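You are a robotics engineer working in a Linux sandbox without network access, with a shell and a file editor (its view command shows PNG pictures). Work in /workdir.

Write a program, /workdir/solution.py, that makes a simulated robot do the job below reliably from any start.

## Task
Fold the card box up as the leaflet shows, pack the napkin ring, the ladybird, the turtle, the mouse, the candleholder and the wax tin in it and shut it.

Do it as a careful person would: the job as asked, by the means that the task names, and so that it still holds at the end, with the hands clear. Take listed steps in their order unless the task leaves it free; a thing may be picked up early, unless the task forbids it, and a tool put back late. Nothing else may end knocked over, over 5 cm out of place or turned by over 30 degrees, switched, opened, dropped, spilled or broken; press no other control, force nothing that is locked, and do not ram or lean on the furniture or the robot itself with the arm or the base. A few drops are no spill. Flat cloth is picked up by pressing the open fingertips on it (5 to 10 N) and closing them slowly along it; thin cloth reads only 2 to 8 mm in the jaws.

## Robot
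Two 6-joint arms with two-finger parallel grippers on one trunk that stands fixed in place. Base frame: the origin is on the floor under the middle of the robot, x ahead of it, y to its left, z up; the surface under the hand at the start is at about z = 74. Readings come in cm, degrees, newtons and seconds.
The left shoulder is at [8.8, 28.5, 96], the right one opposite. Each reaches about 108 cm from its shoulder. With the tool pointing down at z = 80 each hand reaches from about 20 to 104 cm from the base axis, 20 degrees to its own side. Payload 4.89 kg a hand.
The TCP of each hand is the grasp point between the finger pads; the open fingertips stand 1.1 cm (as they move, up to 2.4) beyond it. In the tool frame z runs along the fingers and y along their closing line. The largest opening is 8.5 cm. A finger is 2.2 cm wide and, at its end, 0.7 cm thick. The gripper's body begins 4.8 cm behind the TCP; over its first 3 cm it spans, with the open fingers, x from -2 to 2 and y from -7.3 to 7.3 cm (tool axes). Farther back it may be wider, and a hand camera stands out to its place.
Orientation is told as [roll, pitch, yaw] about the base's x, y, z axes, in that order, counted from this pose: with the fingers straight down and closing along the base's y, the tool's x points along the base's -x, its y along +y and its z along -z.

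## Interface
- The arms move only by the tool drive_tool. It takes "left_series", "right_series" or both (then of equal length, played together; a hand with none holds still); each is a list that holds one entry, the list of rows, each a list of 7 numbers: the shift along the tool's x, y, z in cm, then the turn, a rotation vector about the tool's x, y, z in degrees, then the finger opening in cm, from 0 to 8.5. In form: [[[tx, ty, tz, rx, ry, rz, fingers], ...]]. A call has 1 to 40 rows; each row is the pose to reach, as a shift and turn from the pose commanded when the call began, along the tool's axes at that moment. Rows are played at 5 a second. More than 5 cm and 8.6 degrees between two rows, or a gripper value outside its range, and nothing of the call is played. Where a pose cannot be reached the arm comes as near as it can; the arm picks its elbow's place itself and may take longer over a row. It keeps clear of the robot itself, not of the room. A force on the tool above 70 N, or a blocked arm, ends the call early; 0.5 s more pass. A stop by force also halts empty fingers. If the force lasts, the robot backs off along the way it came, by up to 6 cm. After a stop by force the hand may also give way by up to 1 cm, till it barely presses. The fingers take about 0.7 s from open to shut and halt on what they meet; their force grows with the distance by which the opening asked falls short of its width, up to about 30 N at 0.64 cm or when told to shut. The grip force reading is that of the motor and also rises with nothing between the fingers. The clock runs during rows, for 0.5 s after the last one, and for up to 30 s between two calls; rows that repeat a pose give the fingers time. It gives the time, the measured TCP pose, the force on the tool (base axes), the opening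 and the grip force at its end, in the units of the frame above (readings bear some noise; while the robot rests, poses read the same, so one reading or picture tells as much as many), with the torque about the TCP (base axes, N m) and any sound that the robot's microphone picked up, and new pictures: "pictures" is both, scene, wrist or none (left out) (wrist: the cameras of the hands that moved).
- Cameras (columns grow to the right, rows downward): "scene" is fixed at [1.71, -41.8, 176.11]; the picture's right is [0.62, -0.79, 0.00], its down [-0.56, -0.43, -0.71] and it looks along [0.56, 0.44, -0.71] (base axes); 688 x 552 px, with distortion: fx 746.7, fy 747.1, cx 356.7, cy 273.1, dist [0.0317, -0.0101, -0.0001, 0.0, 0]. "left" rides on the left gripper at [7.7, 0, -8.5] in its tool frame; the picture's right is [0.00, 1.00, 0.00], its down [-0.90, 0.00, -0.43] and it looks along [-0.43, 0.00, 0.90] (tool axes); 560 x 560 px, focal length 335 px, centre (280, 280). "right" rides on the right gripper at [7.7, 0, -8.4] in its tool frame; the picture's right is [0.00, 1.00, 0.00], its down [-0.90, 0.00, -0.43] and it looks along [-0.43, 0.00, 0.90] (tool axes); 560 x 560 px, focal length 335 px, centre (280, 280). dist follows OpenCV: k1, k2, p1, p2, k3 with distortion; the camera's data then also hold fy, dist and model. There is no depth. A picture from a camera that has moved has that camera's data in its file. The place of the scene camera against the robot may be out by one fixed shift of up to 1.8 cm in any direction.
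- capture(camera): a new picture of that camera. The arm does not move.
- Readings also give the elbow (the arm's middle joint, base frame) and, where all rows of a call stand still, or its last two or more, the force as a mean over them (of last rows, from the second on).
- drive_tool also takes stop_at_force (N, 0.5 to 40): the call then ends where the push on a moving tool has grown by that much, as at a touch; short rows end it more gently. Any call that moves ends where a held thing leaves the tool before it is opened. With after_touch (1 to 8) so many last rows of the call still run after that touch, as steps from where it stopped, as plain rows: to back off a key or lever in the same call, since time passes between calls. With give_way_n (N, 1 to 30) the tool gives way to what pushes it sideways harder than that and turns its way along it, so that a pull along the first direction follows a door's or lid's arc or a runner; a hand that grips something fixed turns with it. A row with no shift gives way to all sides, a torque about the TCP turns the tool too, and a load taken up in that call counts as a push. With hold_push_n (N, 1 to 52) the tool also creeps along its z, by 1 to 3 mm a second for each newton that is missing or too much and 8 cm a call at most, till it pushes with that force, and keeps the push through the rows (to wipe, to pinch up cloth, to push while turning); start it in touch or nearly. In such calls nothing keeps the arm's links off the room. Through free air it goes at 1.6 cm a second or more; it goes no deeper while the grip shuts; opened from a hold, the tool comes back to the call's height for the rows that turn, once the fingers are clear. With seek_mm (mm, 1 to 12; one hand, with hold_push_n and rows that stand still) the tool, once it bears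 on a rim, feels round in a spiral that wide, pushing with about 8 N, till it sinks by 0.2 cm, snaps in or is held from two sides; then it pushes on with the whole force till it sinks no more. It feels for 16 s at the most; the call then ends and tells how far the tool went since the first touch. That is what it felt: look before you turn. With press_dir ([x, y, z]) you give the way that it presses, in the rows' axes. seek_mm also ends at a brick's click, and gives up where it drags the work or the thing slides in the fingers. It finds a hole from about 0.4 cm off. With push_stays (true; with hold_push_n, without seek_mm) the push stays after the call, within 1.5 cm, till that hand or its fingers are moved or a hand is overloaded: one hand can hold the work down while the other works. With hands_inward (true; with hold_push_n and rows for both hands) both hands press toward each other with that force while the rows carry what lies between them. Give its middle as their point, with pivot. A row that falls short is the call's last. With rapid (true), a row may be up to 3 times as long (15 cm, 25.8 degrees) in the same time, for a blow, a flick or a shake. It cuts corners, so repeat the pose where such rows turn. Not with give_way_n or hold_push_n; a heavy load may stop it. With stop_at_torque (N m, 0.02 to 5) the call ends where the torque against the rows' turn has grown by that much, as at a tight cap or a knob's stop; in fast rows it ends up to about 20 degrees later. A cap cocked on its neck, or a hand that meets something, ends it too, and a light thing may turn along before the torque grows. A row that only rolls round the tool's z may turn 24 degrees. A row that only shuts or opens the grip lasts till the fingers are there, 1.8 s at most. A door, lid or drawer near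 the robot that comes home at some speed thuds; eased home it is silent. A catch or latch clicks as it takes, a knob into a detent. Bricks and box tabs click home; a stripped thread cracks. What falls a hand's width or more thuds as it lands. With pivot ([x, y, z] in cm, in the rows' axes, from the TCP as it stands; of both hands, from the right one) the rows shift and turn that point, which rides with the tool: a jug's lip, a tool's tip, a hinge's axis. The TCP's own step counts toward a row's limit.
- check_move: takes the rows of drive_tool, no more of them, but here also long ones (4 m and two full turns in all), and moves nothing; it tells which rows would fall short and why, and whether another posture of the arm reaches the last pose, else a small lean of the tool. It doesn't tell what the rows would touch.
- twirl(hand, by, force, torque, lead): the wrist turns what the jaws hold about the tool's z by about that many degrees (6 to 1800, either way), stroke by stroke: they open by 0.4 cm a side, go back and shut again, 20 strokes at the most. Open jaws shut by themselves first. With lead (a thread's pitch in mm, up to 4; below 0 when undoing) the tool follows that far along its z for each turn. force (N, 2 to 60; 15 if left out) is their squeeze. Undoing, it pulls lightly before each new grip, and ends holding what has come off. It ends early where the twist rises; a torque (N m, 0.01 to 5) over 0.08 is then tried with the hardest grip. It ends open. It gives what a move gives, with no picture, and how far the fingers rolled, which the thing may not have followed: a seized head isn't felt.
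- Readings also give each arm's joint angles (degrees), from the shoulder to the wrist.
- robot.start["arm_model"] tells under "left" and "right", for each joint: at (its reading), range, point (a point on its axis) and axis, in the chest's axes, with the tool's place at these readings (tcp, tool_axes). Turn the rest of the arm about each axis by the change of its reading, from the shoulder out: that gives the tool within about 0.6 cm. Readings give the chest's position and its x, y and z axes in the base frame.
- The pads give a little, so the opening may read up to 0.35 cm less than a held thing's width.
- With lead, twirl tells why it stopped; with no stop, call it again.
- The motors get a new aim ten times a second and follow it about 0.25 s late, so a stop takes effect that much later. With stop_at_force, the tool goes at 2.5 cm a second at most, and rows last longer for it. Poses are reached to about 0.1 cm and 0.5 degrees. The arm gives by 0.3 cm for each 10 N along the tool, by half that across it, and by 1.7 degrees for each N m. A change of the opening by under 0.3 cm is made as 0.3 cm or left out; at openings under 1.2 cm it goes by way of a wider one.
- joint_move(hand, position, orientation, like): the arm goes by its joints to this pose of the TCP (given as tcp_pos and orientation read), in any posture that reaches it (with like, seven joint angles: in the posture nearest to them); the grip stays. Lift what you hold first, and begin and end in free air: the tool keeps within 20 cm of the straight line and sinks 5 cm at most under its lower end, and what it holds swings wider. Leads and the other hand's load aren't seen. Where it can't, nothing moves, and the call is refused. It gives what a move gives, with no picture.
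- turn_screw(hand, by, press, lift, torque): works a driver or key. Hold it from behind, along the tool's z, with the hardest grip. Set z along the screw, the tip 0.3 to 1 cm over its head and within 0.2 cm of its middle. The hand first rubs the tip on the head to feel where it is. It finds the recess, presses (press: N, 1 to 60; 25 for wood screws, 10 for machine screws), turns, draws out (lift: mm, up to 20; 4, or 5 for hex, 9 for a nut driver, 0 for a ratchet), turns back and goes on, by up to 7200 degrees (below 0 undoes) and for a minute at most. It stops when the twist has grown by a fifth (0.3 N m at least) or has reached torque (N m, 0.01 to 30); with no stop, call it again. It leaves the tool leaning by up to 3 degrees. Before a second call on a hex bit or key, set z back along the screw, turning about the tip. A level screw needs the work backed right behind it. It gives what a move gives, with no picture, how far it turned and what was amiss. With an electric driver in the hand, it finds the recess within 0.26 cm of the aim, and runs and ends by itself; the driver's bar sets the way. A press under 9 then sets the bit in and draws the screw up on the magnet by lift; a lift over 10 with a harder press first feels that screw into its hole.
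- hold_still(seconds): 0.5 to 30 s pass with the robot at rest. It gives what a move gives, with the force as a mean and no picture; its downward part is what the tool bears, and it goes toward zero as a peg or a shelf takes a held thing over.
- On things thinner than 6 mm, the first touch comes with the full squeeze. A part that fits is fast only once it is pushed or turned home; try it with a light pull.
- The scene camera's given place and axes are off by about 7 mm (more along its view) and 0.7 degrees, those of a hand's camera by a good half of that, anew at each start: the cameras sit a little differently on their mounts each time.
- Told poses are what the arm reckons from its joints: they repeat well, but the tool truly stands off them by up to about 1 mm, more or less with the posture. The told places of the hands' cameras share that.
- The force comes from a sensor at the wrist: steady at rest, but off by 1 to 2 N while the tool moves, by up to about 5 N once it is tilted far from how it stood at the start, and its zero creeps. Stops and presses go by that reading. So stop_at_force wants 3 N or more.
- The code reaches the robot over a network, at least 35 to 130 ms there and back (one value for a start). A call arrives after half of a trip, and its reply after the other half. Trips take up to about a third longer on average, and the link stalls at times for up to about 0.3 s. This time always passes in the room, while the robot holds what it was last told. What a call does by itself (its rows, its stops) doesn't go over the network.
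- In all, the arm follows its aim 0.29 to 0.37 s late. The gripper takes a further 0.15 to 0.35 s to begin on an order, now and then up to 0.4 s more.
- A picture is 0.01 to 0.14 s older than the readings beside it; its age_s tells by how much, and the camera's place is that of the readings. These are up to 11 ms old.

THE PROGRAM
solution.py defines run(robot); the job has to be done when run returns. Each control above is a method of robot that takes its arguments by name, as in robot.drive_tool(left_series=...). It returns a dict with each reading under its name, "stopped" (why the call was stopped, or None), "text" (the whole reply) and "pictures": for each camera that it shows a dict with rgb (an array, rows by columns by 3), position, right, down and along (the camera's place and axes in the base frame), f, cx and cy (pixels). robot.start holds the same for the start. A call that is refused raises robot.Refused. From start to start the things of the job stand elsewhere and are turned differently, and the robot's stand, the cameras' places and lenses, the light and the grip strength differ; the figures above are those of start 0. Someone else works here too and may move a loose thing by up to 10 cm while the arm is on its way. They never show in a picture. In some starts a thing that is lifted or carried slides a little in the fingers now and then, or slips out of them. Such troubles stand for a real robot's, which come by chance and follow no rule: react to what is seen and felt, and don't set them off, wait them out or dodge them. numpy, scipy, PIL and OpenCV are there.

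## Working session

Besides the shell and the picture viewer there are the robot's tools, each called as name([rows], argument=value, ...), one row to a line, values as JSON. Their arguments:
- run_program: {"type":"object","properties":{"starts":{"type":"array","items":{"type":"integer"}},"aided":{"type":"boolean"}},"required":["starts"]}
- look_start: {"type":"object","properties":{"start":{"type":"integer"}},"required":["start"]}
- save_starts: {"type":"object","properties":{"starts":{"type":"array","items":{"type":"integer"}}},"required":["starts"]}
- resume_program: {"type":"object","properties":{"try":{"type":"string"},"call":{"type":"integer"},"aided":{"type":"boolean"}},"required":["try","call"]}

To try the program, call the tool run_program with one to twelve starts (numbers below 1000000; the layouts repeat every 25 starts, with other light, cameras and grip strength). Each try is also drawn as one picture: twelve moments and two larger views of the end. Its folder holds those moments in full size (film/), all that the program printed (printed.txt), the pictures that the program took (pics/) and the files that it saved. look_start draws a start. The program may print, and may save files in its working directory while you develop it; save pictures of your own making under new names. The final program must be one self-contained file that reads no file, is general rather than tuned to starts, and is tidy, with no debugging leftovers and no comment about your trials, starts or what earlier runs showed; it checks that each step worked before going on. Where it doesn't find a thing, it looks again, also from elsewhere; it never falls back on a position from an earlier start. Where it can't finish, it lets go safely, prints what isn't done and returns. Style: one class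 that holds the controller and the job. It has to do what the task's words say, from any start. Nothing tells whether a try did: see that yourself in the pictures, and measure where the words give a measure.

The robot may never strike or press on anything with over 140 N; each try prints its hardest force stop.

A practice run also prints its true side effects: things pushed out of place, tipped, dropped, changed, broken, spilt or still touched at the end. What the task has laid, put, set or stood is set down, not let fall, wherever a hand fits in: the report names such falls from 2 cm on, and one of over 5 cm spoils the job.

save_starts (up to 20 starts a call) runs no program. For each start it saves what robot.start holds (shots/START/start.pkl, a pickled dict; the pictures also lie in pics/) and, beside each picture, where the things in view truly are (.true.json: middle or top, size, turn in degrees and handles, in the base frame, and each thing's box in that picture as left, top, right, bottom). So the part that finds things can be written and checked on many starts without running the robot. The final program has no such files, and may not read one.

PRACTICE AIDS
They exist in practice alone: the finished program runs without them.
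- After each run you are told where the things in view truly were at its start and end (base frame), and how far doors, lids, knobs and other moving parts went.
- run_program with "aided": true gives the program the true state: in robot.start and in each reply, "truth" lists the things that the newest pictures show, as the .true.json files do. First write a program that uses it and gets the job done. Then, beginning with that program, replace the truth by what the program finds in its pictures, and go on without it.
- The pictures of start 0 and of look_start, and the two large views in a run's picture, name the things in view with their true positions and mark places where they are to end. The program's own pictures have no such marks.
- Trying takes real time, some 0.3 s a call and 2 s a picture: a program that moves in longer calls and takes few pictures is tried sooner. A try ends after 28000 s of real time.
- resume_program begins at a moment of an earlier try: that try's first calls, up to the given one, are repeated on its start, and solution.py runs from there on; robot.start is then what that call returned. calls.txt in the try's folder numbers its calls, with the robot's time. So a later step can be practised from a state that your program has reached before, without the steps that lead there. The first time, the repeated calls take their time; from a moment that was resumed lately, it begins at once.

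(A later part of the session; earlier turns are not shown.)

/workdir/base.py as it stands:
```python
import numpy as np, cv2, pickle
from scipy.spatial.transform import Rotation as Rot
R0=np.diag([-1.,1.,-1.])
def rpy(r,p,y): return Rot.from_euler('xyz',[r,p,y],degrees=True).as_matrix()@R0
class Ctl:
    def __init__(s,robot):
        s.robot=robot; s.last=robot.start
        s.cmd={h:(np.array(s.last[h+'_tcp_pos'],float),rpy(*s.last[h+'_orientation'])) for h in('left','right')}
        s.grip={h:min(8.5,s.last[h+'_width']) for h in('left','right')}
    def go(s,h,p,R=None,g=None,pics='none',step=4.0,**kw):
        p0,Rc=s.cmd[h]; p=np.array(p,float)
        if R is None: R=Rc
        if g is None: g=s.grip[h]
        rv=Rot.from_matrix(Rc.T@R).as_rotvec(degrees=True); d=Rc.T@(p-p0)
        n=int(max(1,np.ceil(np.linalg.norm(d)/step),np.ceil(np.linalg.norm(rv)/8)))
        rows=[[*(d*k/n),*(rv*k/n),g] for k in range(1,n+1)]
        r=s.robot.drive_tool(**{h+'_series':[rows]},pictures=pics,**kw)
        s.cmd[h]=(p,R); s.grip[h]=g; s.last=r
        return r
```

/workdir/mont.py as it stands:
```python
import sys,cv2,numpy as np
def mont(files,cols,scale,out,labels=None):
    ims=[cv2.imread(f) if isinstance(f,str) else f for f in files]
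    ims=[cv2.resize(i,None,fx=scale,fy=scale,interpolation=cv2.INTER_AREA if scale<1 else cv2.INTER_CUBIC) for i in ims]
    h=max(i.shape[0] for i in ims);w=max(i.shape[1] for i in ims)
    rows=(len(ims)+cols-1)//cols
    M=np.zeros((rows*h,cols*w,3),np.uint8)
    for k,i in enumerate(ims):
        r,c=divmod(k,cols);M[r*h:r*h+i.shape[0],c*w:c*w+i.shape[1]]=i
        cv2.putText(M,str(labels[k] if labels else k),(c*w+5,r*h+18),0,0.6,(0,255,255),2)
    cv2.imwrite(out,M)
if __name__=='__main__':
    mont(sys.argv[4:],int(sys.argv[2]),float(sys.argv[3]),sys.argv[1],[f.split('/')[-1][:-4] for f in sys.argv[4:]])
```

run_program(starts=[0], aided=true)

```text
start 0: the program ran to its end; ended at 15 s after 9 calls; force stops 0; side effects: none; picture: runs/004_start0/film.png
truly, at the start (base frame, cm): card box middle [83.7, 30.4, 74.1], turned 18.0 degrees; napkin ring middle [65.7, 8.3, 75.0], turned 157.0 degrees; card box inside top [83.7, 30.6, 74.3], turned 18.0 degrees; ladybird middle [99.0, -4.1, 74.9], turned 5.0 degrees; turtle middle [71.8, -3.1, 74.9], turned 63.0 degrees; mouse middle [88.8, -19.3, 75.0], turned -171.0 degrees; candleholder middle [63.7, -16.0, 75.0], turned -150.0 degrees; wax tin middle [64.2, -3.3, 74.9], turned 175.0 degrees; card box left back ear middle [69.3, 37.3, 74.1], turned to 0.0 degrees (shut 90.0, open 0.0); card box left lid wing middle [66.8, 48.0, 74.1], turned to 0.0 degrees (shut 90.0, open 0.0); card box left side middle [72.7, 26.8, 74.1], turned to 0.0 degrees (shut 90.0, open 0.0); card box back wall middle [80.3, 40.9, 74.1], turned to -0.0 degrees (shut 90.0, open 0.0); tray middle [74.0, -24.5, 75.2], turned -90.0 degrees; card box lid middle [77.0, 50.9, 74.1], turned to 0.0 degrees (shut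 90.0, open 0.0); card box lid flap middle [73.8, 60.5, 74.1], turned to 0.0 degrees (shut 90.0, open 0.0); card box left front ear middle [76.2, 16.1, 74.1], turned to -0.0 degrees (shut 90.0, open 0.0)
truly, at the end (base frame, cm): card box middle [83.7, 30.4, 74.1], turned 18.0 degrees; napkin ring middle [65.7, 8.3, 75.0], turned 157.0 degrees; card box inside top [83.7, 30.6, 74.3], turned 18.0 degrees; ladybird middle [99.0, -4.1, 74.9], turned 5.0 degrees; turtle middle [71.8, -3.1, 74.9], turned 63.0 degrees; mouse middle [88.8, -19.3, 75.0], turned -171.0 degrees; candleholder middle [63.7, -16.0, 75.0], turned -150.0 degrees; wax tin middle [64.2, -3.3, 74.9], turned 175.0 degrees; card box lid middle [77.0, 50.9, 74.1], turned to 0.0 degrees (shut 90.0, open 0.0); card box left lid wing middle [66.8, 48.0, 74.1], turned to 0.0 degrees (shut 90.0, open 0.0); card box lid flap middle [73.8, 60.5, 74.1], turned to 0.0 degrees (shut 90.0, open 0.0); card box back wall middle [80.3, 40.9, 74.1], turned to -0.0 degrees (shut 90.0, open 0.0); card box left back ear middle [69.3, 37.3, 74.1], turned to 0.0 degrees (shut 90.0, open 0.0); card box right lid wing middle [86.9, 54.5, 74.1], turned to 0.0 degrees (shut 90.0, open 0.0); card box right back ear middle [91.3, 44.5, 74.1], turned to 0.0 degrees (shut 90.0, open 0.0); card box left side middle [72.7, 26.8, 74.1], turned to 0.0 degrees (shut 90.0, open 0.0)
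truly, parts that move: card box left back ear turns from 90 (shut) to 0 (open) degrees: 0 at the start, 0 to 0 on the way, 0 at the end; card box left lid wing turns from 90 (shut) to 0 (open) degrees: 0 at the start, 0 to 0 on the way, 0 at the end; card box left side turns from 90 (shut) to 0 (open) degrees: 0 at the start, 0 to 0 on the way, 0 at the end; card box back wall turns from 90 (shut) to 0 (open) degrees: -0 at the start, -0 to -0 on the way, -0 at the end; card box lid turns from 90 (shut) to 0 (open) degrees: 0 at the start, 0 to 0 on the way, 0 at the end; card box lid flap turns from 90 (shut) to 0 (open) degrees: 0 at the start, 0 to 0 on the way, 0 at the end; card box left front ear turns from 90 (shut) to 0 (open) degrees: -0 at the start, -0 to -0 on the way, -0 at the end; card box front wall turns from 90 (shut) to 0 (open) degrees: -0 at the start, -0 to -0 on the way, -0 at the end
[18.3, 17.3, 0.3], 'yaw': 18.0, 'tilt': 0, 'foot_top_z': [74.0, 74.3]}
{'name': 'napkin ring', 'centre': [65.7, 8.3, 75.0], 'size': [4.0, 4.2, 2.0], 'yaw': 157.0, 'tilt': 0, 'foot_top_z': [74.0, 76.0]}
{'name': 'card box inside', 'top': [83.7, 30.6, 74.3], 'size': [15.6, 13.6], 'yaw': 18.0}
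{'name': 'ladybird', 'centre': [99.0, -4.1, 74.9], 'size': [5.3, 3.0, 1.9], 'yaw': 5.0, 'tilt': 0, 'foot_top_z': [74.0, 75.9]}
{'name': 'turtle', 'centre': [71.8, -3.1, 74.9], 'size': [5.7, 3.3, 1.9], 'yaw': 63.0, 'tilt': 0, 'foot_top_z': [74.0, 75.9]}
{'name': 'mouse', 'centre': [88.8, -19.3, 75.0], 'size': [5.8, 3.1, 2.1], 'yaw': -171.0, 'tilt': 0, 'foot_top_z': [74.0, 76.1]}
{'name': 'candleholder', 'centre': [63.7, -16.0, 75.0], 'size': [3.6, 4.2, 2.0], 'yaw': -150.0, 'tilt': 0, 'foot_top_z': [74.0, 76.0]}
{'name': 'wax tin', 'centre': [64.2, -3.3, 74.9], 'size': [4.4, 4.4, 1.9], 'yaw': 175.0, 'tilt': 0, 'foot_top_z': [74.0, 75.9]}
{'name': 'card box lid', 'centre': [77.0, 50.9, 74.1], 'moves': 'turns', 'axis': [0.95, 0.31, 0.0], 'pivot': [79.5, 43.2, 74.1], 'now': 0.0, 'shut_open': [90.0, 0.0]}
{'name': 'card box left lid wing', 'centre': [66.8, 48.0, 74.1], 'handles': [[65.2, 48.6, 74.1]], 'moves': 'turns', 'axis': [-0.31, 0.95, 0.0], 'pivot': [68.7, 48.3, 74.1], 'now': 0.0, 'shut_open': [90.0, 0.0]}
{'name': 'card box lid flap', 'centre': [73.8, 60.5, 74.1], 'handles': [[73.5, 61.7, 74.1]], 'moves': 'turns', 'axis': [0.95, 0.31, 0.0], 'pivot': [74.5, 58.7, 74.1], 'now': 0.0, 'shut_open': [90.0, 0.0]}
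{'name': 'card box back wall', 'centre': [80.3, 40.9, 74.1], 'moves': 'turns', 'axis': [0.95, 0.31, 0.0], 'pivot': [81.0, 38.6, 74.1], 'now': -0.0, 'shut_open': [90.0, 0.0]}
{'name': 'card box left back ear', 'centre': [69.3, 37.3, 74.1], 'handles': [[69.6, 39.5, 74.1]], 'moves': 'turns', 'axis': [0.95, 0.31, 0.0], 'pivot': [70.1, 34.7, 74.1], 'now': 0.0, 'shut_open': [90.0, 0.0]}
{'name': 'card box right lid wing', 'centre': [86.9, 54.5, 74.1], 'handles': [[87.9, 56.0, 74.1]], 'moves': 'turns', 'axis': [0.31, -0.95, 0.0], 'pivot': [85.2, 53.7, 74.1], 'now': 0.0, 'shut_open': [90.0, 0.0]}
{'name': 'card box right back ear', 'centre': [91.3, 44.5, 74.1], 'handles': [[90.2, 46.3, 74.1]], 'moves': 'turns', 'axis': [0.95, 0.31, 0.0], 'pivot': [92.2, 41.9, 74.1], 'now': 0.0, 'shut_open': [90.0, 0.0]}
{'name': 'card box left side', 'centre': [72.7, 26.8, 74.1], 'moves': 'turns', 'axis': [-0.31, 0.95, 0.0], 'pivot': [75.0, 27.5, 74.1], 'now': 0.0, 'shut_open': [90.0, 0.0]}
```

```bash
cd /workdir && ls -R runs/004_start0 | head -60; cat runs/004_start0/calls.txt; head -c 3000 runs/004_start0/printed.txt | tail -c 1200; python3 mont.py v/a.png 3 1 runs/004_start0/pics/00[1-9]_left.png
```

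```text
runs/004_start0:
calls.txt
film
film.png
pics
printed.txt
solution.py

runs/004_start0/film:
00_0s.png
01_0s.png
02_6s.png
03_6s.png
04_6s.png
05_6s.png
06_13s.png
07_13s.png
08_13s.png
09_13s.png
10_15s.png
11_15s.png

runs/004_start0/pics:
000_left.json
000_left.png
000_right.json
000_right.png
000_scene.json
000_scene.png
001_left.json
001_left.png
002_left.json
002_left.png
003_left.json
003_left.png
004_left.json
004_left.png
006_left.json
006_left.png
007_left.json
007_left.png
008_left.json
008_left.png
009_left.json
009_left.png
011_left.json
011_left.png
1 1.7 s drive_tool
2 3.3 s drive_tool
3 4.8 s drive_tool
4 6.1 s drive_tool
5 7.4 s drive_tool
6 9.6 s drive_tool
7 10.9 s drive_tool
8 12.6 s drive_tool
9 15.1 s drive_tool
4.5, 75.2], 'size': [11.0, 8.5, 2.4], 'yaw': -90.0, 'tilt': 0, 'foot_top_z': [74.0, 76.4]}
{'name': 'card box lid', 'centre': [77.0, 50.9, 74.1], 'moves': 'turns', 'axis': [0.95, 0.31, 0.0], 'pivot': [79.5, 43.2, 74.1], 'now': 0.0, 'shut_open': [90.0, 0.0]}
{'name': 'card box lid flap', 'centre': [73.8, 60.5, 74.1], 'handles': [[73.5, 61.7, 74.1]], 'moves': 'turns', 'axis': [0.95, 0.31, 0.0], 'pivot': [74.5, 58.7, 74.1], 'now': 0.0, 'shut_open': [90.0, 0.0]}
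{'name': 'card box left front ear', 'centre': [76.2, 16.1, 74.1], 'handles': [[77.9, 14.3, 74.1]], 'moves': 'turns', 'axis': [-0.95, -0.31, 0.0], 'pivot': [75.2, 18.9, 74.1], 'now': -0.0, 'shut_open': [90.0, 0.0]}
time: 1.7
left_tcp_pos: [74.99, 29.97, 105.0]
left_orientation: [0.1, -24.9, 0.1]
left_force: [-0.5, 0.8, -0.3]
left_torque: [-0.11, -0.12, -0.04]
left_width: 8.53
left_grip_force: 0.1
left_joint angles: [-1.3, 17.5, 0.0, 93.1, 135.5, 89.7, -1.0]
left_elbow: [18.79, 41.59, 136.51]
right_tcp_pos: [61.37, -27.38, 103.3]
right_orientation: [-0.1, 0.0, -0.1]
right_force: [0.1, -0.1, -0.1]
right_torque: [0.01, 0.02, 0.0]
right_width: 8.53
right_grip_force: 0.1
right_joint angles: [1.3, 10.6, 0.0, 94.5, 105.2, 90.1, 1.3]
ri
```

View /workdir/v/a.png

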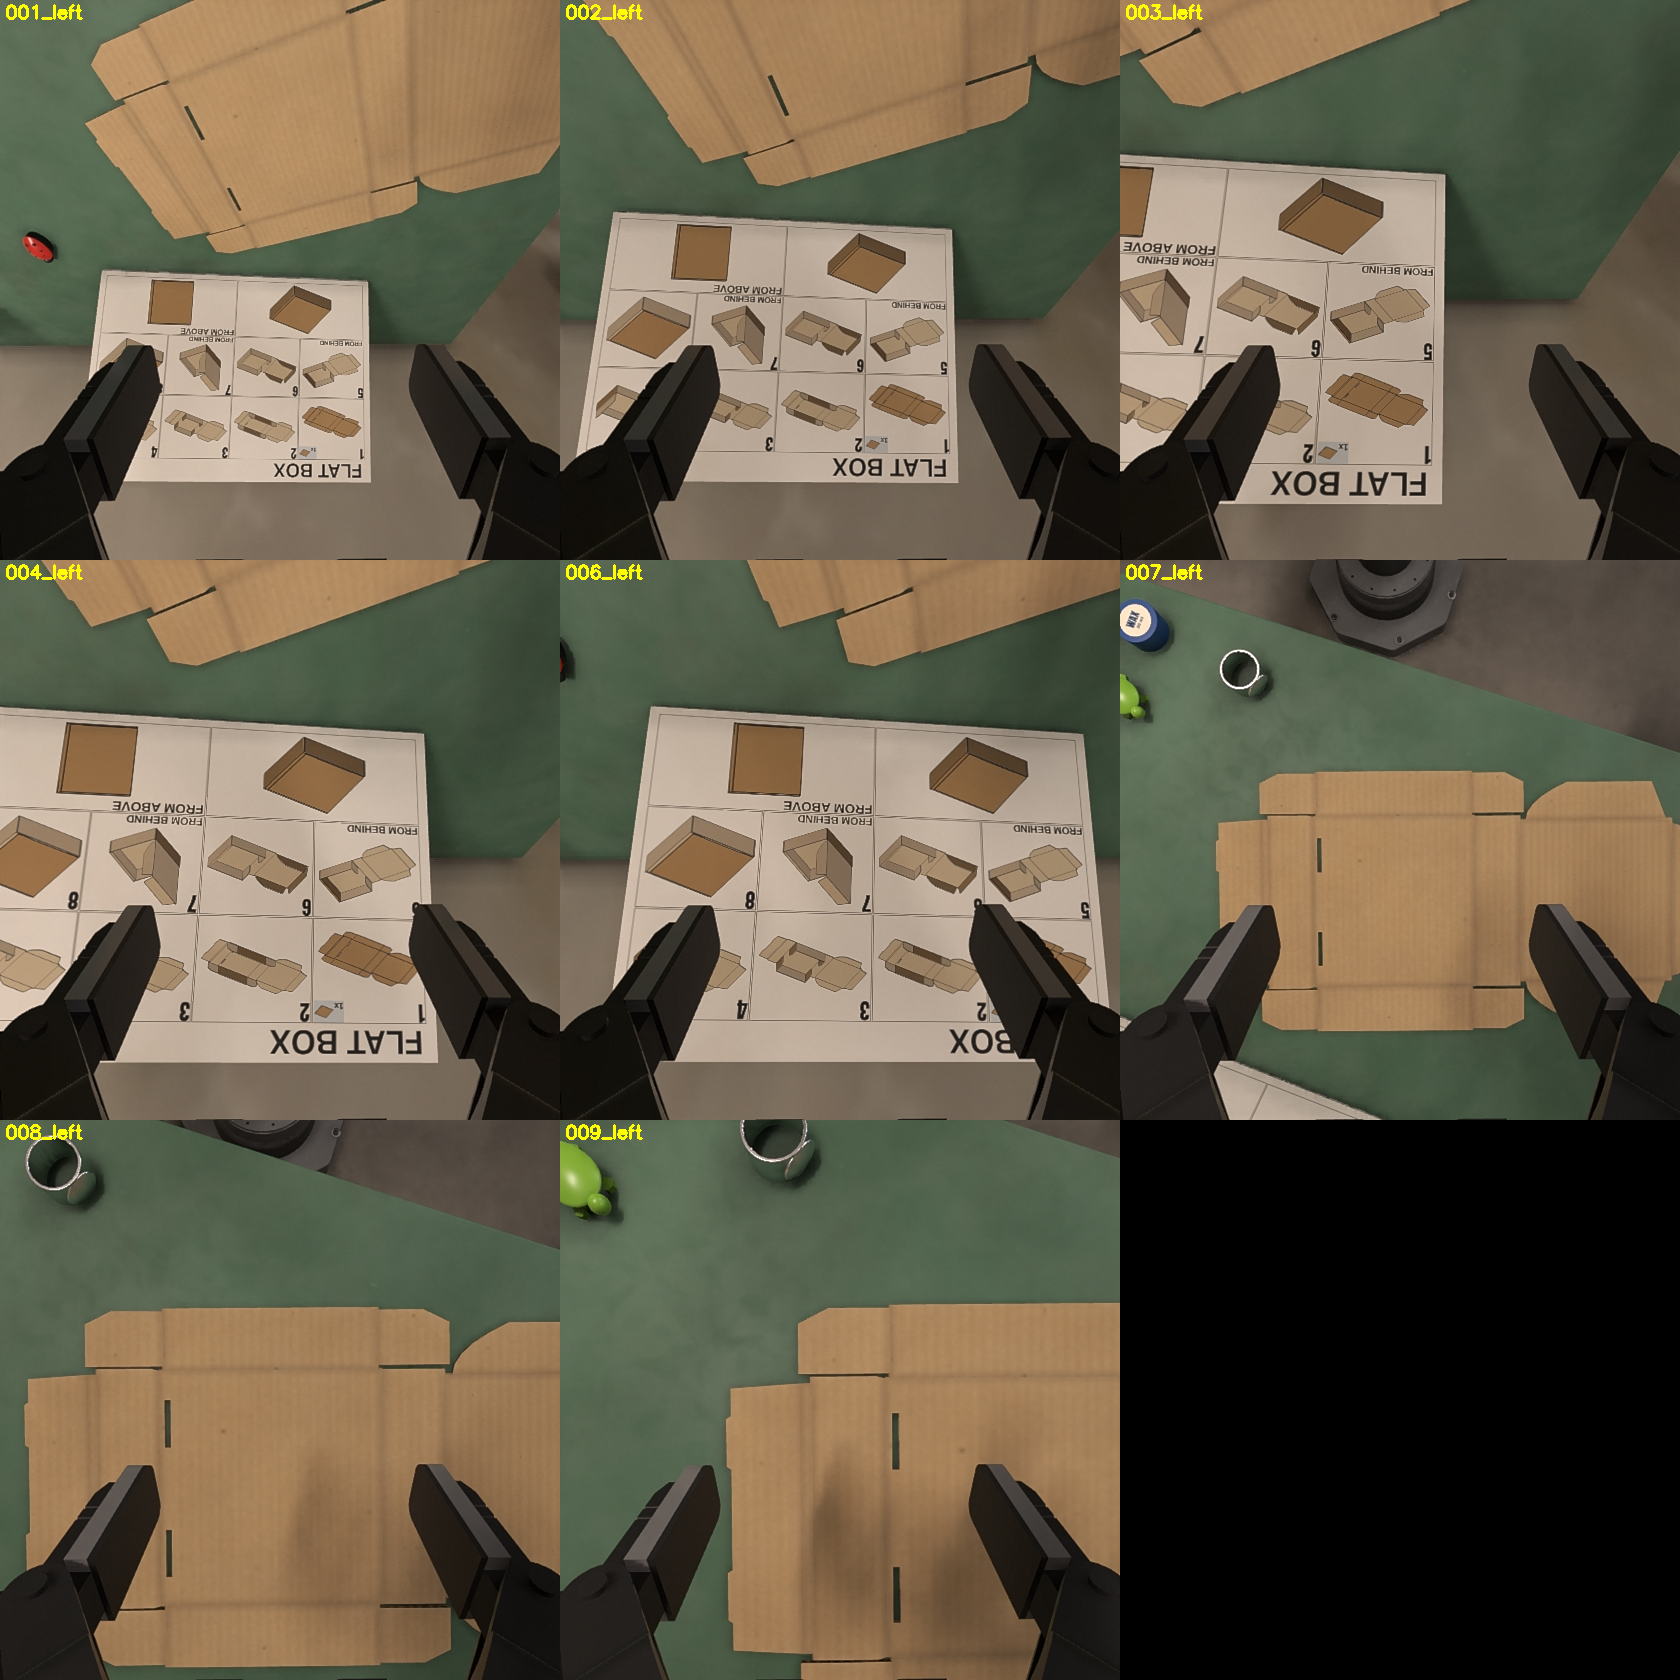

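```bash
cd /workdir && cat > geo.py <<'E'
import json,numpy as np,cv2
def load(p):
    c=json.load(open(p.replace('.png','.json')))
    for k in('position','right','down','along'): c[k]=np.array(c[k],float)
    c['bgr']=cv2.imread(p); c['rgb']=c['bgr'][...,::-1].copy(); return c
def ray(c,u,v):
    x=(u-c['cx'])/c['f'];y=(v-c['cy'])/c.get('fy',c['f'])
    d=c['right']*x+c['down']*y+c['along'];return d/np.linalg.norm(d)
def onz(c,u,v,z):
    d=ray(c,u,v);return c['position']+d*(z-c['position'][2])/d[2]
def tri(obs):
    A=np.zeros((3,3));b=np.zeros(3)
    for c,u,v in obs:
        d=ray(c,u,v);P=np.eye(3)-np.outer(d,d);A+=P;b+=P@c['position']
    return np.linalg.solve(A,b)
def proj(c,P):
    q=np.asarray(P,float)-c['position']
    z=q@c['along'];x=q@c['right']/z;y=q@c['down']/z
    if 'dist' in c:
        k=c['dist'];r2=x*x+y*y;s=1+k[0]*r2+k[1]*r2*r2;x=x*s;y=y*s
    return np.stack([c['cx']+c['f']*x,c['cy']+c.get('fy',c['f'])*y],-1)
E
python3 -c "
from geo import *
d='runs/004_start0/pics/'
a=load(d+'001_left.png');b=load(d+'002_left.png');c=load(d+'003_left.png')
print(tri([(a,369,281),(b,952-560,229),(c,1445-1120,175)]))
print(tri([(a,370,482),(b,958-560,482),(c,1442-1120,503)]))
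print(tri([(a,103,271),(b,613-560,212)]))
im=load(d+'006_left.png')['bgr'][::-1,::-1]
im2=load(d+'004_left.png')['bgr'][::-1,::-1]
cv2.imwrite('v/a.png',cv2.resize(im[60:420,:],None,fx=3,fy=3,interpolation=cv2.INTER_CUBIC))
"
```

```text
[106.7076675   44.57755971  74.50266402]
[121.89459024  43.60352761 100.72289708]
[103.05869925   3.02715942  75.68752316]
```

View /workdir/v/a.png

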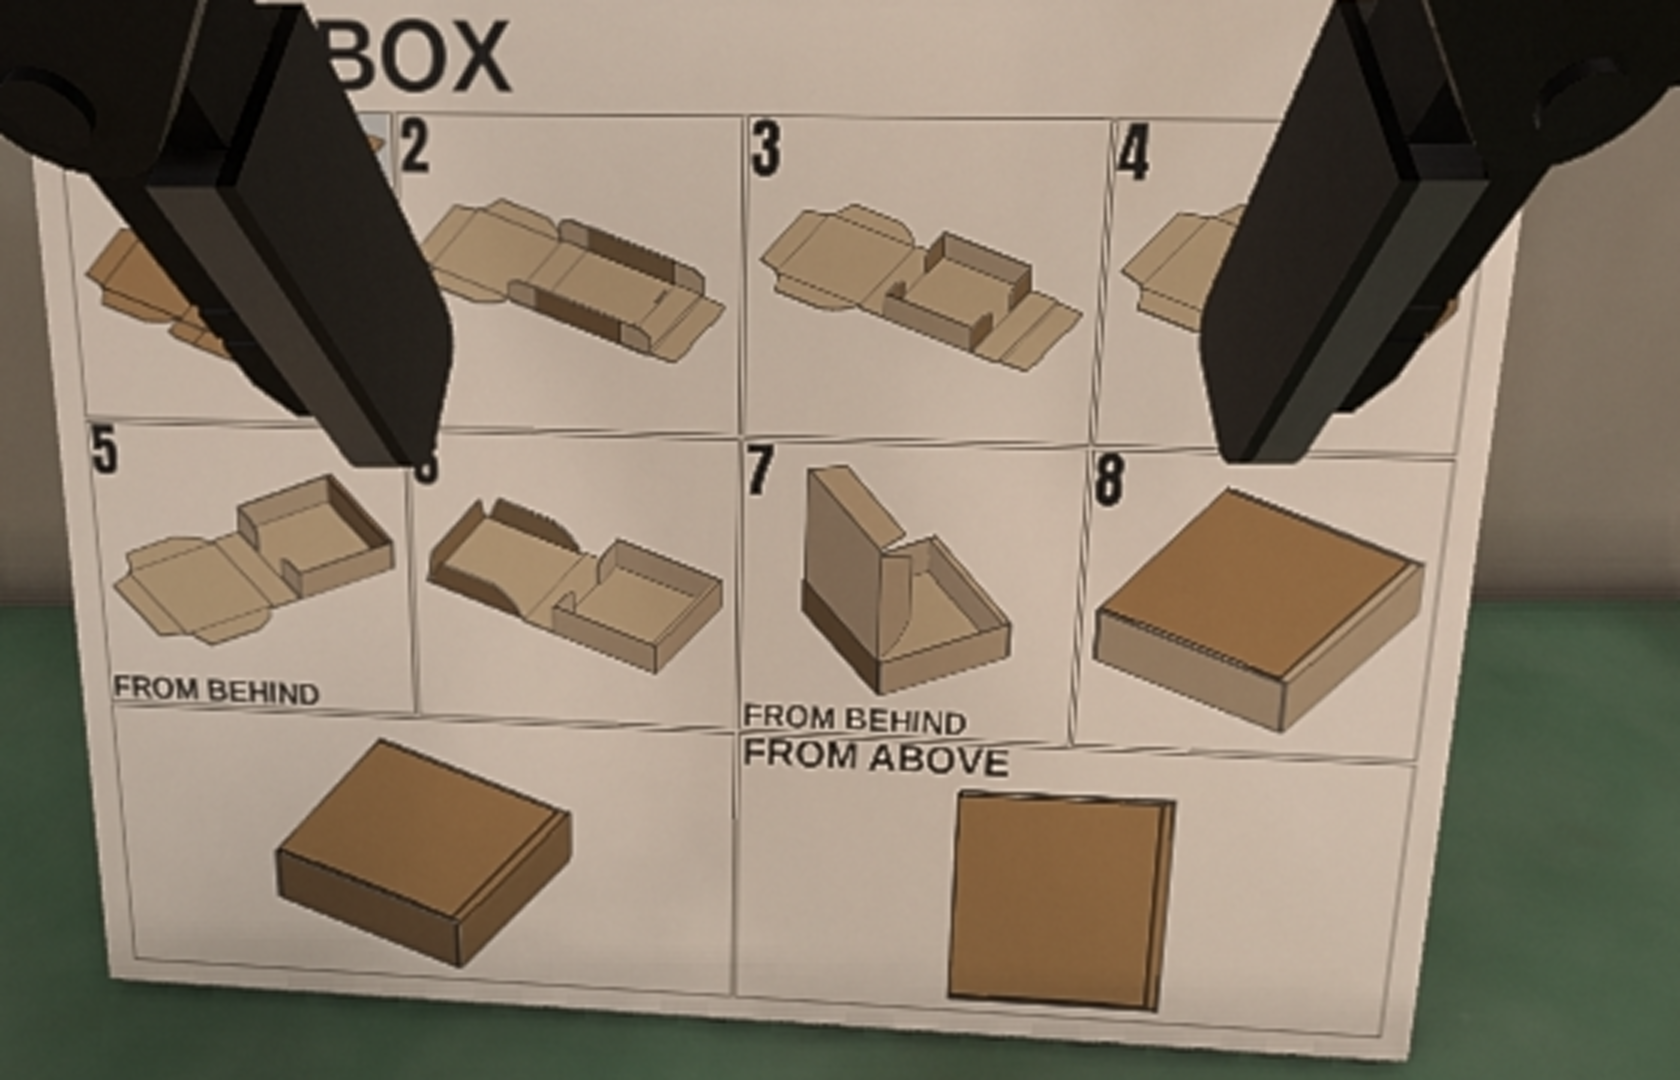

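```bash
cd /workdir && cat base.py > solution.py; cat >> solution.py <<'E'
def run(robot):
    c=Ctl(robot)
    r=c.go('left',[95,30,103],rpy(0,-25,0))
    for y in (38,28,18,9):
        r=c.go('left',[112,y,100],rpy(0,-25,0),pics='wrist')
    for y in (9,18,28,38):
        r=c.go('left',[108,y,93],rpy(0,-25,0),pics='wrist')
    r=c.go('left',[90,30,100],rpy(0,0,0))
    U=np.array([np.cos(np.radians(18)),np.sin(np.radians(18)),0]);V=np.array([-U[1],U[0],0]);O=np.array([83.7,30.4,0])
    for u in (12,-2):
      for v in (-12,0,12,28):
        r=c.go('left',O+u*U+v*V+[0,0,86],rpy(0,25,18),pics='wrist')
    r=c.go('left',O+4*U+8*V+[0,0,108],rpy(0,25,18),pics='wrist')
    for g in (6,4,2,0):
        r=c.go('left',O+4*U+8*V+[0,0,108],rpy(0,25,18),g=g,pics='both')
        print(r['left_width'])
E
```

```text
(no output)
```

run_program(starts=[0])

```text
start 0: the program ran to its end; ended at 38 s after 23 calls; force stops 0; side effects: none; picture: runs/005_start0/film.png
truly, at the start (base frame, cm): card box middle [83.7, 30.4, 74.1], turned 18.0 degrees; napkin ring middle [65.7, 8.3, 75.0], turned 157.0 degrees; card box inside top [83.7, 30.6, 74.3], turned 18.0 degrees; ladybird middle [99.0, -4.1, 74.9], turned 5.0 degrees; turtle middle [71.8, -3.1, 74.9], turned 63.0 degrees; mouse middle [88.8, -19.3, 75.0], turned -171.0 degrees; candleholder middle [63.7, -16.0, 75.0], turned -150.0 degrees; wax tin middle [64.2, -3.3, 74.9], turned 175.0 degrees; card box left back ear middle [69.3, 37.3, 74.1], turned to 0.0 degrees (shut 90.0, open 0.0); card box left lid wing middle [66.8, 48.0, 74.1], turned to 0.0 degrees (shut 90.0, open 0.0); card box left side middle [72.7, 26.8, 74.1], turned to 0.0 degrees (shut 90.0, open 0.0); card box back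 wall middle [80.3, 40.9, 74.1], turned to -0.0 degrees (shut 90.0, open 0.0); tray middle [74.0, -24.5, 75.2], turned -90.0 degrees; card box lid middle [77.0, 50.9, 74.1], turned to 0.0 degrees (shut 90.0, open 0.0); card box lid flap middle [73.8, 60.5, 74.1], turned to 0.0 degrees (shut 90.0, open 0.0); card box left front ear middle [76.2, 16.1, 74.1], turned to -0.0 degrees (shut 90.0, open 0.0)
truly, at the end (base frame, cm): card box middle [83.7, 30.4, 74.1], turned 18.0 degrees; napkin ring middle [65.7, 8.3, 75.0], turned 157.0 degrees; card box inside top [83.7, 30.6, 74.3], turned 18.0 degrees; ladybird middle [99.0, -4.1, 74.9], turned 5.0 degrees; turtle middle [71.8, -3.1, 74.9], turned 63.0 degrees; mouse middle [88.8, -19.3, 75.0], turned -171.0 degrees; candleholder middle [63.7, -16.0, 75.0], turned -150.0 degrees; wax tin middle [64.2, -3.3, 74.9], turned 175.0 degrees; tray middle [74.0, -24.5, 75.2], turned -90.0 degrees; card box lid flap middle [73.8, 60.5, 74.1], turned to 0.0 degrees (shut 90.0, open 0.0); card box lid middle [77.0, 50.9, 74.1], turned to 0.0 degrees (shut 90.0, open 0.0); card box left lid wing middle [66.8, 48.0, 74.1], turned to 0.0 degrees (shut 90.0, open 0.0); card box right lid wing middle [86.9, 54.5, 74.1], turned to 0.0 degrees (shut 90.0, open 0.0); card box back wall middle [80.3, 40.9, 74.1], turned to -0.0 degrees (shut 90.0, open 0.0); card box left back ear middle [69.3, 37.3, 74.1], turned to 0.0 degrees (shut 90.0, open 0.0); card box right back ear middle [91.3, 44.5, 74.1], turned to 0.0 degrees (shut 90.0, open 0.0)
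truly, parts that move: card box left back ear turns from 90 (shut) to 0 (open) degrees: 0 at the start, 0 to 0 on the way, 0 at the end; card box left lid wing turns from 90 (shut) to 0 (open) degrees: 0 at the start, 0 to 0 on the way, 0 at the end; card box left side turns from 90 (shut) to 0 (open) degrees: 0 at the start, 0 to 0 on the way, 0 at the end; card box back wall turns from 90 (shut) to 0 (open) degrees: -0 at the start, -0 to -0 on the way, -0 at the end; card box lid turns from 90 (shut) to 0 (open) degrees: 0 at the start, 0 to 0 on the way, 0 at the end; card box lid flap turns from 90 (shut) to 0 (open) degrees: 0 at the start, 0 to 0 on the way, 0 at the end; card box left front ear turns from 90 (shut) to 0 (open) degrees: -0 at the start, -0 to -0 on the way, -0 at the end; card box right side turns from 90 (shut) to 0 (open) degrees: 0 at the start, 0 to 0 on the way, 0 at the end
6.04
4.03
2.05
0.0
```

```bash
cd /workdir && ls runs/005_start0/pics/*.png | tr '\n' ' '; python3 -c "
import glob,cv2
from mont import mont
fs=sorted(glob.glob('runs/005_start0/pics/*_left.png'))[1:]
mont([cv2.imread(f)[::-1,::-1].copy() for f in fs[:8]],4,0.9,'v/a.png')
from geo import *
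U=np.array([np.cos(np.radians(18)),np.sin(np.radians(18)),0]);V=np.array([-U[1],U[0],0]);O=np.array([83.7,30.4,74.3])
s=25
vv,uu=np.meshgrid(np.arange(-22,38,1/s),np.arange(-16,16,1/s))
P=O+uu[...,None]*U+vv[...,None]*V
c=load(fs[-1]); q=proj(c,P).astype(np.float32)
im=cv2.remap(c['bgr'],q[...,0],q[...,1],cv2.INTER_CUBIC)
cv2.imwrite('v/b.png',im)
"
```

```text
runs/005_start0/pics/000_left.png runs/005_start0/pics/000_right.png runs/005_start0/pics/000_scene.png runs/005_start0/pics/002_left.png runs/005_start0/pics/003_left.png runs/005_start0/pics/005_left.png runs/005_start0/pics/006_left.png runs/005_start0/pics/007_left.png runs/005_start0/pics/008_left.png runs/005_start0/pics/009_left.png runs/005_start0/pics/011_left.png runs/005_start0/pics/013_left.png runs/005_start0/pics/015_left.png runs/005_start0/pics/016_left.png runs/005_start0/pics/017_left.png runs/005_start0/pics/019_left.png runs/005_start0/pics/020_left.png runs/005_start0/pics/022_left.png runs/005_start0/pics/023_left.png runs/005_start0/pics/024_left.png runs/005_start0/pics/026_left.png runs/005_start0/pics/026_scene.png runs/005_start0/pics/027_left.png runs/005_start0/pics/027_scene.png runs/005_start0/pics/028_left.png runs/005_start0/pics/028_scene.png runs/005_start0/pics/029_left.png runs/005_start0/pics/029_scene.png 
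```

View /workdir/v/a.png

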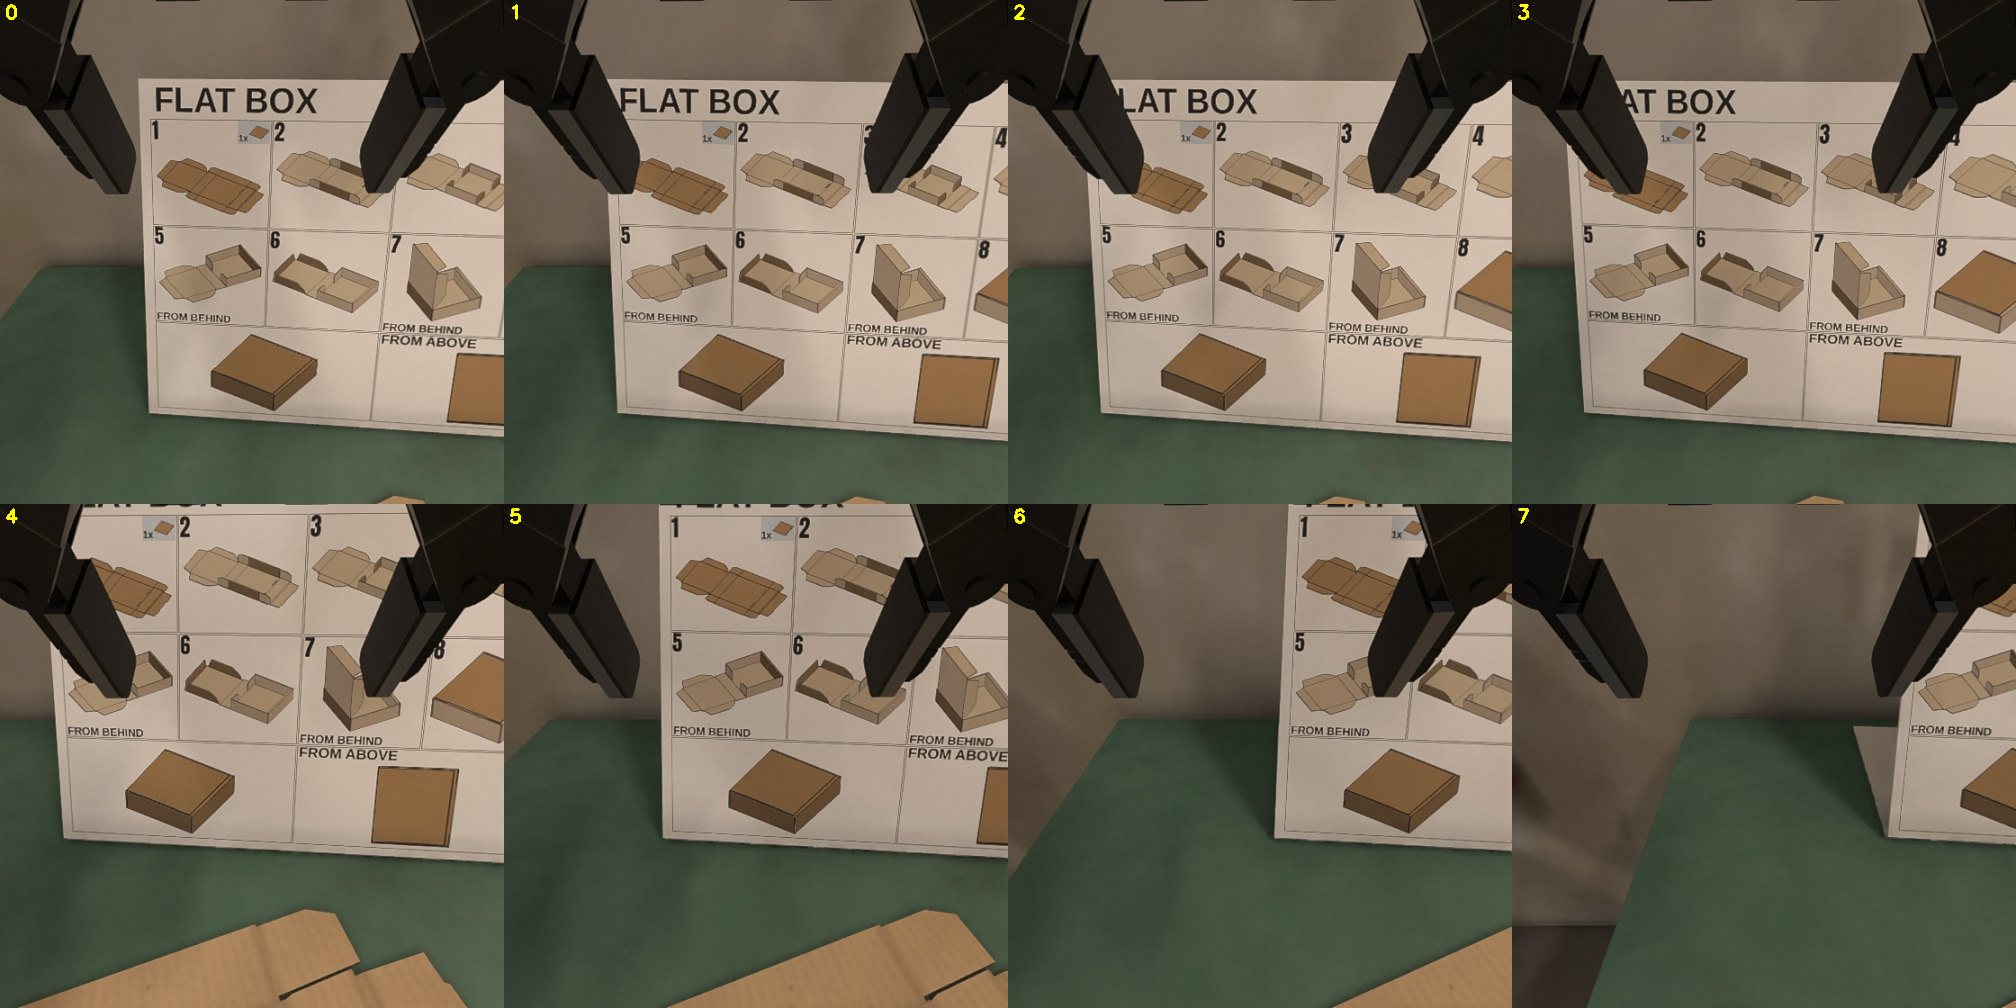

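View /workdir/v/b.png

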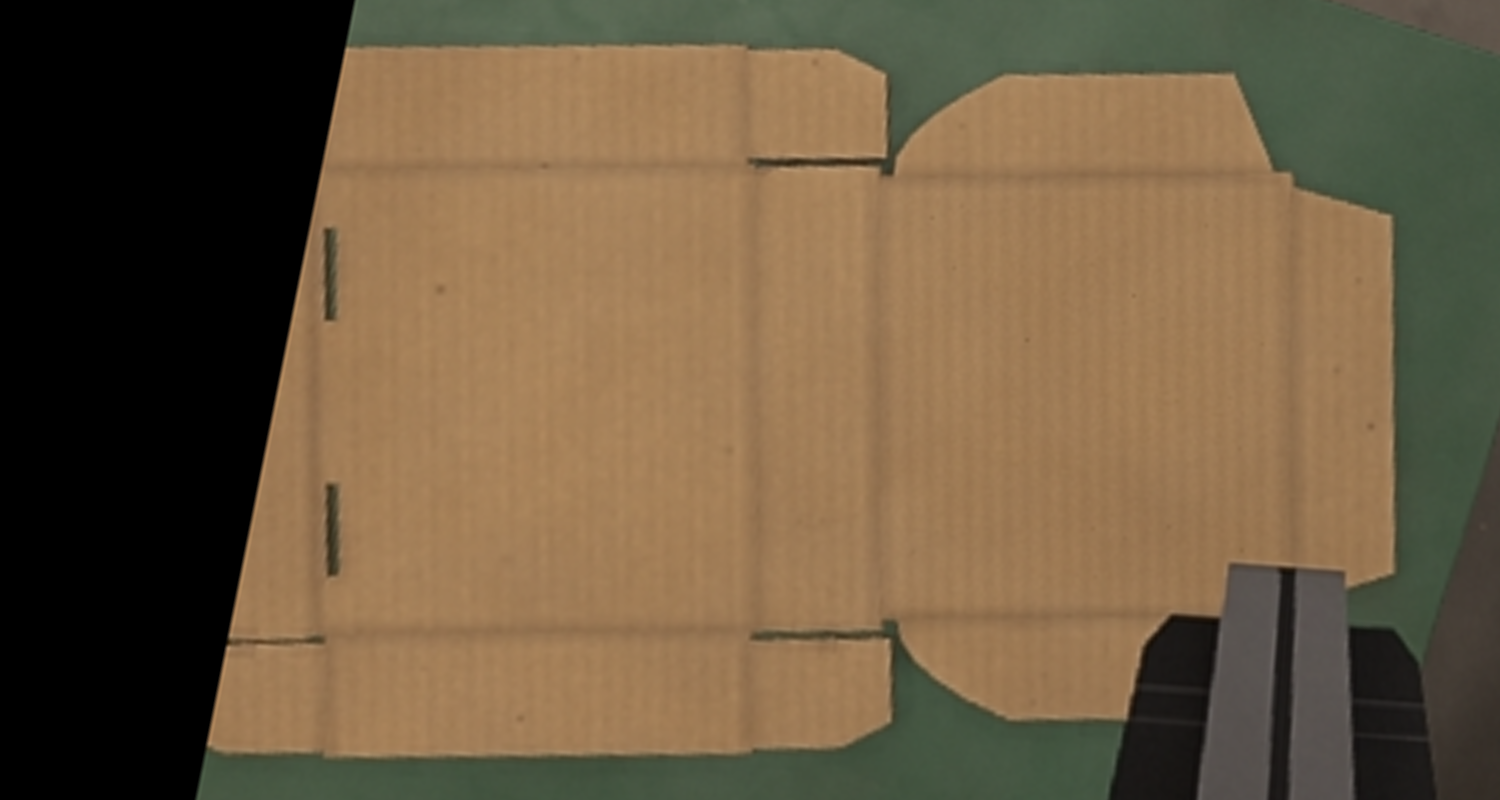

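```bash
cd /workdir && cat > base.py <<'E'
import numpy as np, cv2, pickle, time
from scipy.spatial.transform import Rotation as Rot, Slerp
R0=np.diag([-1.,1.,-1.])
H=('left','right')
def rpy(r,p,y): return Rot.from_euler('xyz',[r,p,y],degrees=True).as_matrix()@R0
def rot(ax,a):
    ax=np.array(ax,float); return Rot.from_rotvec(ax/np.linalg.norm(ax)*a,degrees=True).as_matrix()
def tip_out(g):
    return np.interp(g,[0,2,4,6,7.5,8.5],[2.42,2.38,2.2,1.86,1.46,1.1])
class Ctl:
    def __init__(s,robot):
        s.robot=robot; s.last=robot.start
        s.cmd={}
        for h in H: s.sync(h)
        s.grip={h:float(np.clip(s.last[h+'_width'],0,8.5)) for h in H}
        s.T={}
        s.note(robot.start)
    def note(s,r):
        s.last=r
        for t in r.get('truth',[]): s.T[t['name']]=t
    def meas(s,h): return (np.array(s.last[h+'_tcp_pos'],float),rpy(*s.last[h+'_orientation']))
    def sync(s,h): s.cmd[h]=s.meas(h)
    def frame(s):
        b=s.T['card box']; s.O=np.array([*b['centre'][:2],74.0]); s.yaw=b['yaw']; s.B=rot([0,0,1],s.yaw)
    def W(s,u,v,z): return s.O+s.B@np.array([u,v,z],float)
    def ori(s,yaw=0,lean=0,toward=0):
        "hand body leans by lean toward box direction (deg from +u)"
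        t=np.radians(toward)
        return s.B@rot([-np.sin(t),np.cos(t),0],lean)@rpy(0,0,yaw)
    def tip(s,uvz,R,g=0,off=(0,0)):
        "pose whose fingertip point (offset in tool x,y) is at uvz"
        return (s.W(*uvz)-R@np.array([off[0],off[1],tip_out(g)]),R,g)
    def play(s,paths,pics='none',step=4.0,turn=8.0,**kw):
        "paths: hand -> list of (p,R,g); same length for both"
        hs=list(paths); n=len(paths[hs[0]]); dense={h:[] for h in hs}
        prev={h:(*s.cmd[h],s.grip[h]) for h in hs}
        for i in range(n):
            m=1
            for h in hs:
                p0,Ra,_=prev[h];p,R,g=paths[h][i]
                m=max(m,np.ceil(np.linalg.norm(p-p0)/step-1e-6),np.ceil(np.degrees(Rot.from_matrix(Ra.T@R).magnitude())/turn-1e-6))
            m=int(m)
            for h in hs:
                p0,Ra,g0=prev[h];p,R,g=paths[h][i];rv=Rot.from_matrix(Ra.T@R).as_rotvec()
                for k in range(1,m+1):
                    f=k/m; dense[h].append((p0+(p-p0)*f,Ra@Rot.from_rotvec(rv*f).as_matrix(),g0+(g-g0)*f))
                prev[h]=paths[h][i]
        N=len(dense[hs[0]])
        for a in range(0,N,40):
            args={}
            for h in hs:
                p0,Rc=s.cmd[h]
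                args[h+'_series']=[[[*map(float,Rc.T@(p-p0)),*map(float,Rot.from_matrix(Rc.T@R).as_rotvec(degrees=True)),float(np.clip(g,0,8.5))] for p,R,g in dense[h][a:a+40]]]
            r=s.robot.drive_tool(**args,pictures=pics if a+40>=N else 'none',**kw); s.note(r)
            for h in hs:
                p,R,g=dense[h][a:a+40][-1]; s.cmd[h]=(p,R); s.grip[h]=g
                pm,Rm=s.meas(h)
                if r['stopped'] or 'hold_push_n' in kw or np.linalg.norm(pm-p)>0.8:
                    if not r['stopped'] and 'hold_push_n' not in kw: print('SHORT',h,np.round(pm-p,2), r['text'][:200] if not r['text'].startswith('time') else r['text'][-200:])
                    s.sync(h)
            if r['stopped']:
                if 'stop_at_force' not in kw: print('STOP',r['stopped'])
                break
        return r
    def go(s,h,*poses,**kw): return s.play({h:list(poses)},**kw)
    def up(s,h,dz,**kw):
        p,R=s.cmd[h]; return s.go(h,(p+[0,0,dz],R,s.grip[h]),**kw)
    def tipnow(s,h):
        p,R=s.meas(h); return s.B.T@(p+R[:,2]*tip_out(s.last[h+'_width'])-s.O)
    def F(s,h): return s.B.T@np.array(s.last[h+'_force'])
    def rep(s,tag=''):
        tr=s.last.get('truth',[])
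        a=' '.join('%s=%.0f'%(''.join(w[0] for w in t['name'].split()[2:]).upper() if t['name'] not in('card box lid',) else 'LID',t['now']) for t in tr if 'now' in t)
        b=s.T['card box']
        print('%-10s t=%.0f'%(tag,s.last['time']),*['%s%s F%s'%(h[0],np.round(s.tipnow(h),2),np.round(s.F(h),1)) for h in H],a,'box',b['centre'],b['yaw'],b['tilt'], s.last.get('sound',''))
E
cat base.py > solution.py; cat >> solution.py <<'E'
def run(robot):
    c=Ctl(robot); c.frame(); t0=time.time()
    Rr=c.ori(0,25,-90); Rl=c.ori(0,0,0)
    c.play({'right':[c.tip((0,-4,12),Rr)],'left':[c.tip((-14-1.1-0.6,2,8),Rl)]},pics='both'); c.rep('above')
    c.go('right',c.tip((0,-4,1.5),Rr)); 
    r=c.go('right',c.tip((0,-4,1.5),Rr),hold_push_n=12,push_stays=True); c.rep('hold'); print(r['text'][-400:])
    c.go('left',c.tip((-15.7,2,1),Rl))
    r=c.go('left',c.tip((-15.7,2,-0.5),Rl),stop_at_force=3,step=0.1); c.rep('table'); print(r['stopped'])
    c.up('left',0.3);c.rep('up'); c.sync('left')
    c.go('left',c.tip((-15.7,2,0.08),Rl));c.rep('low')
    for u in (-15.3,-15.2,-15.1,-15.0):
        c.go('left',c.tip((u,2,0.08),Rl));c.rep('push')
    for a in (3,6,10,15,20,30,45):
        A=np.radians(a)
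        c.go('left',c.tip((-9.15-4.75*np.cos(A)-1.1,2,0.08+4.75*np.sin(A)*0.8),Rl),step=0.3,pics='scene' if a in(10,45) else 'none');c.rep('arc%d'%a)
    c.go('left',c.tip((-16,2,2),Rl),step=0.5);c.rep('rel')
    print(time.time()-t0)
E
```

```text
(no output)
```

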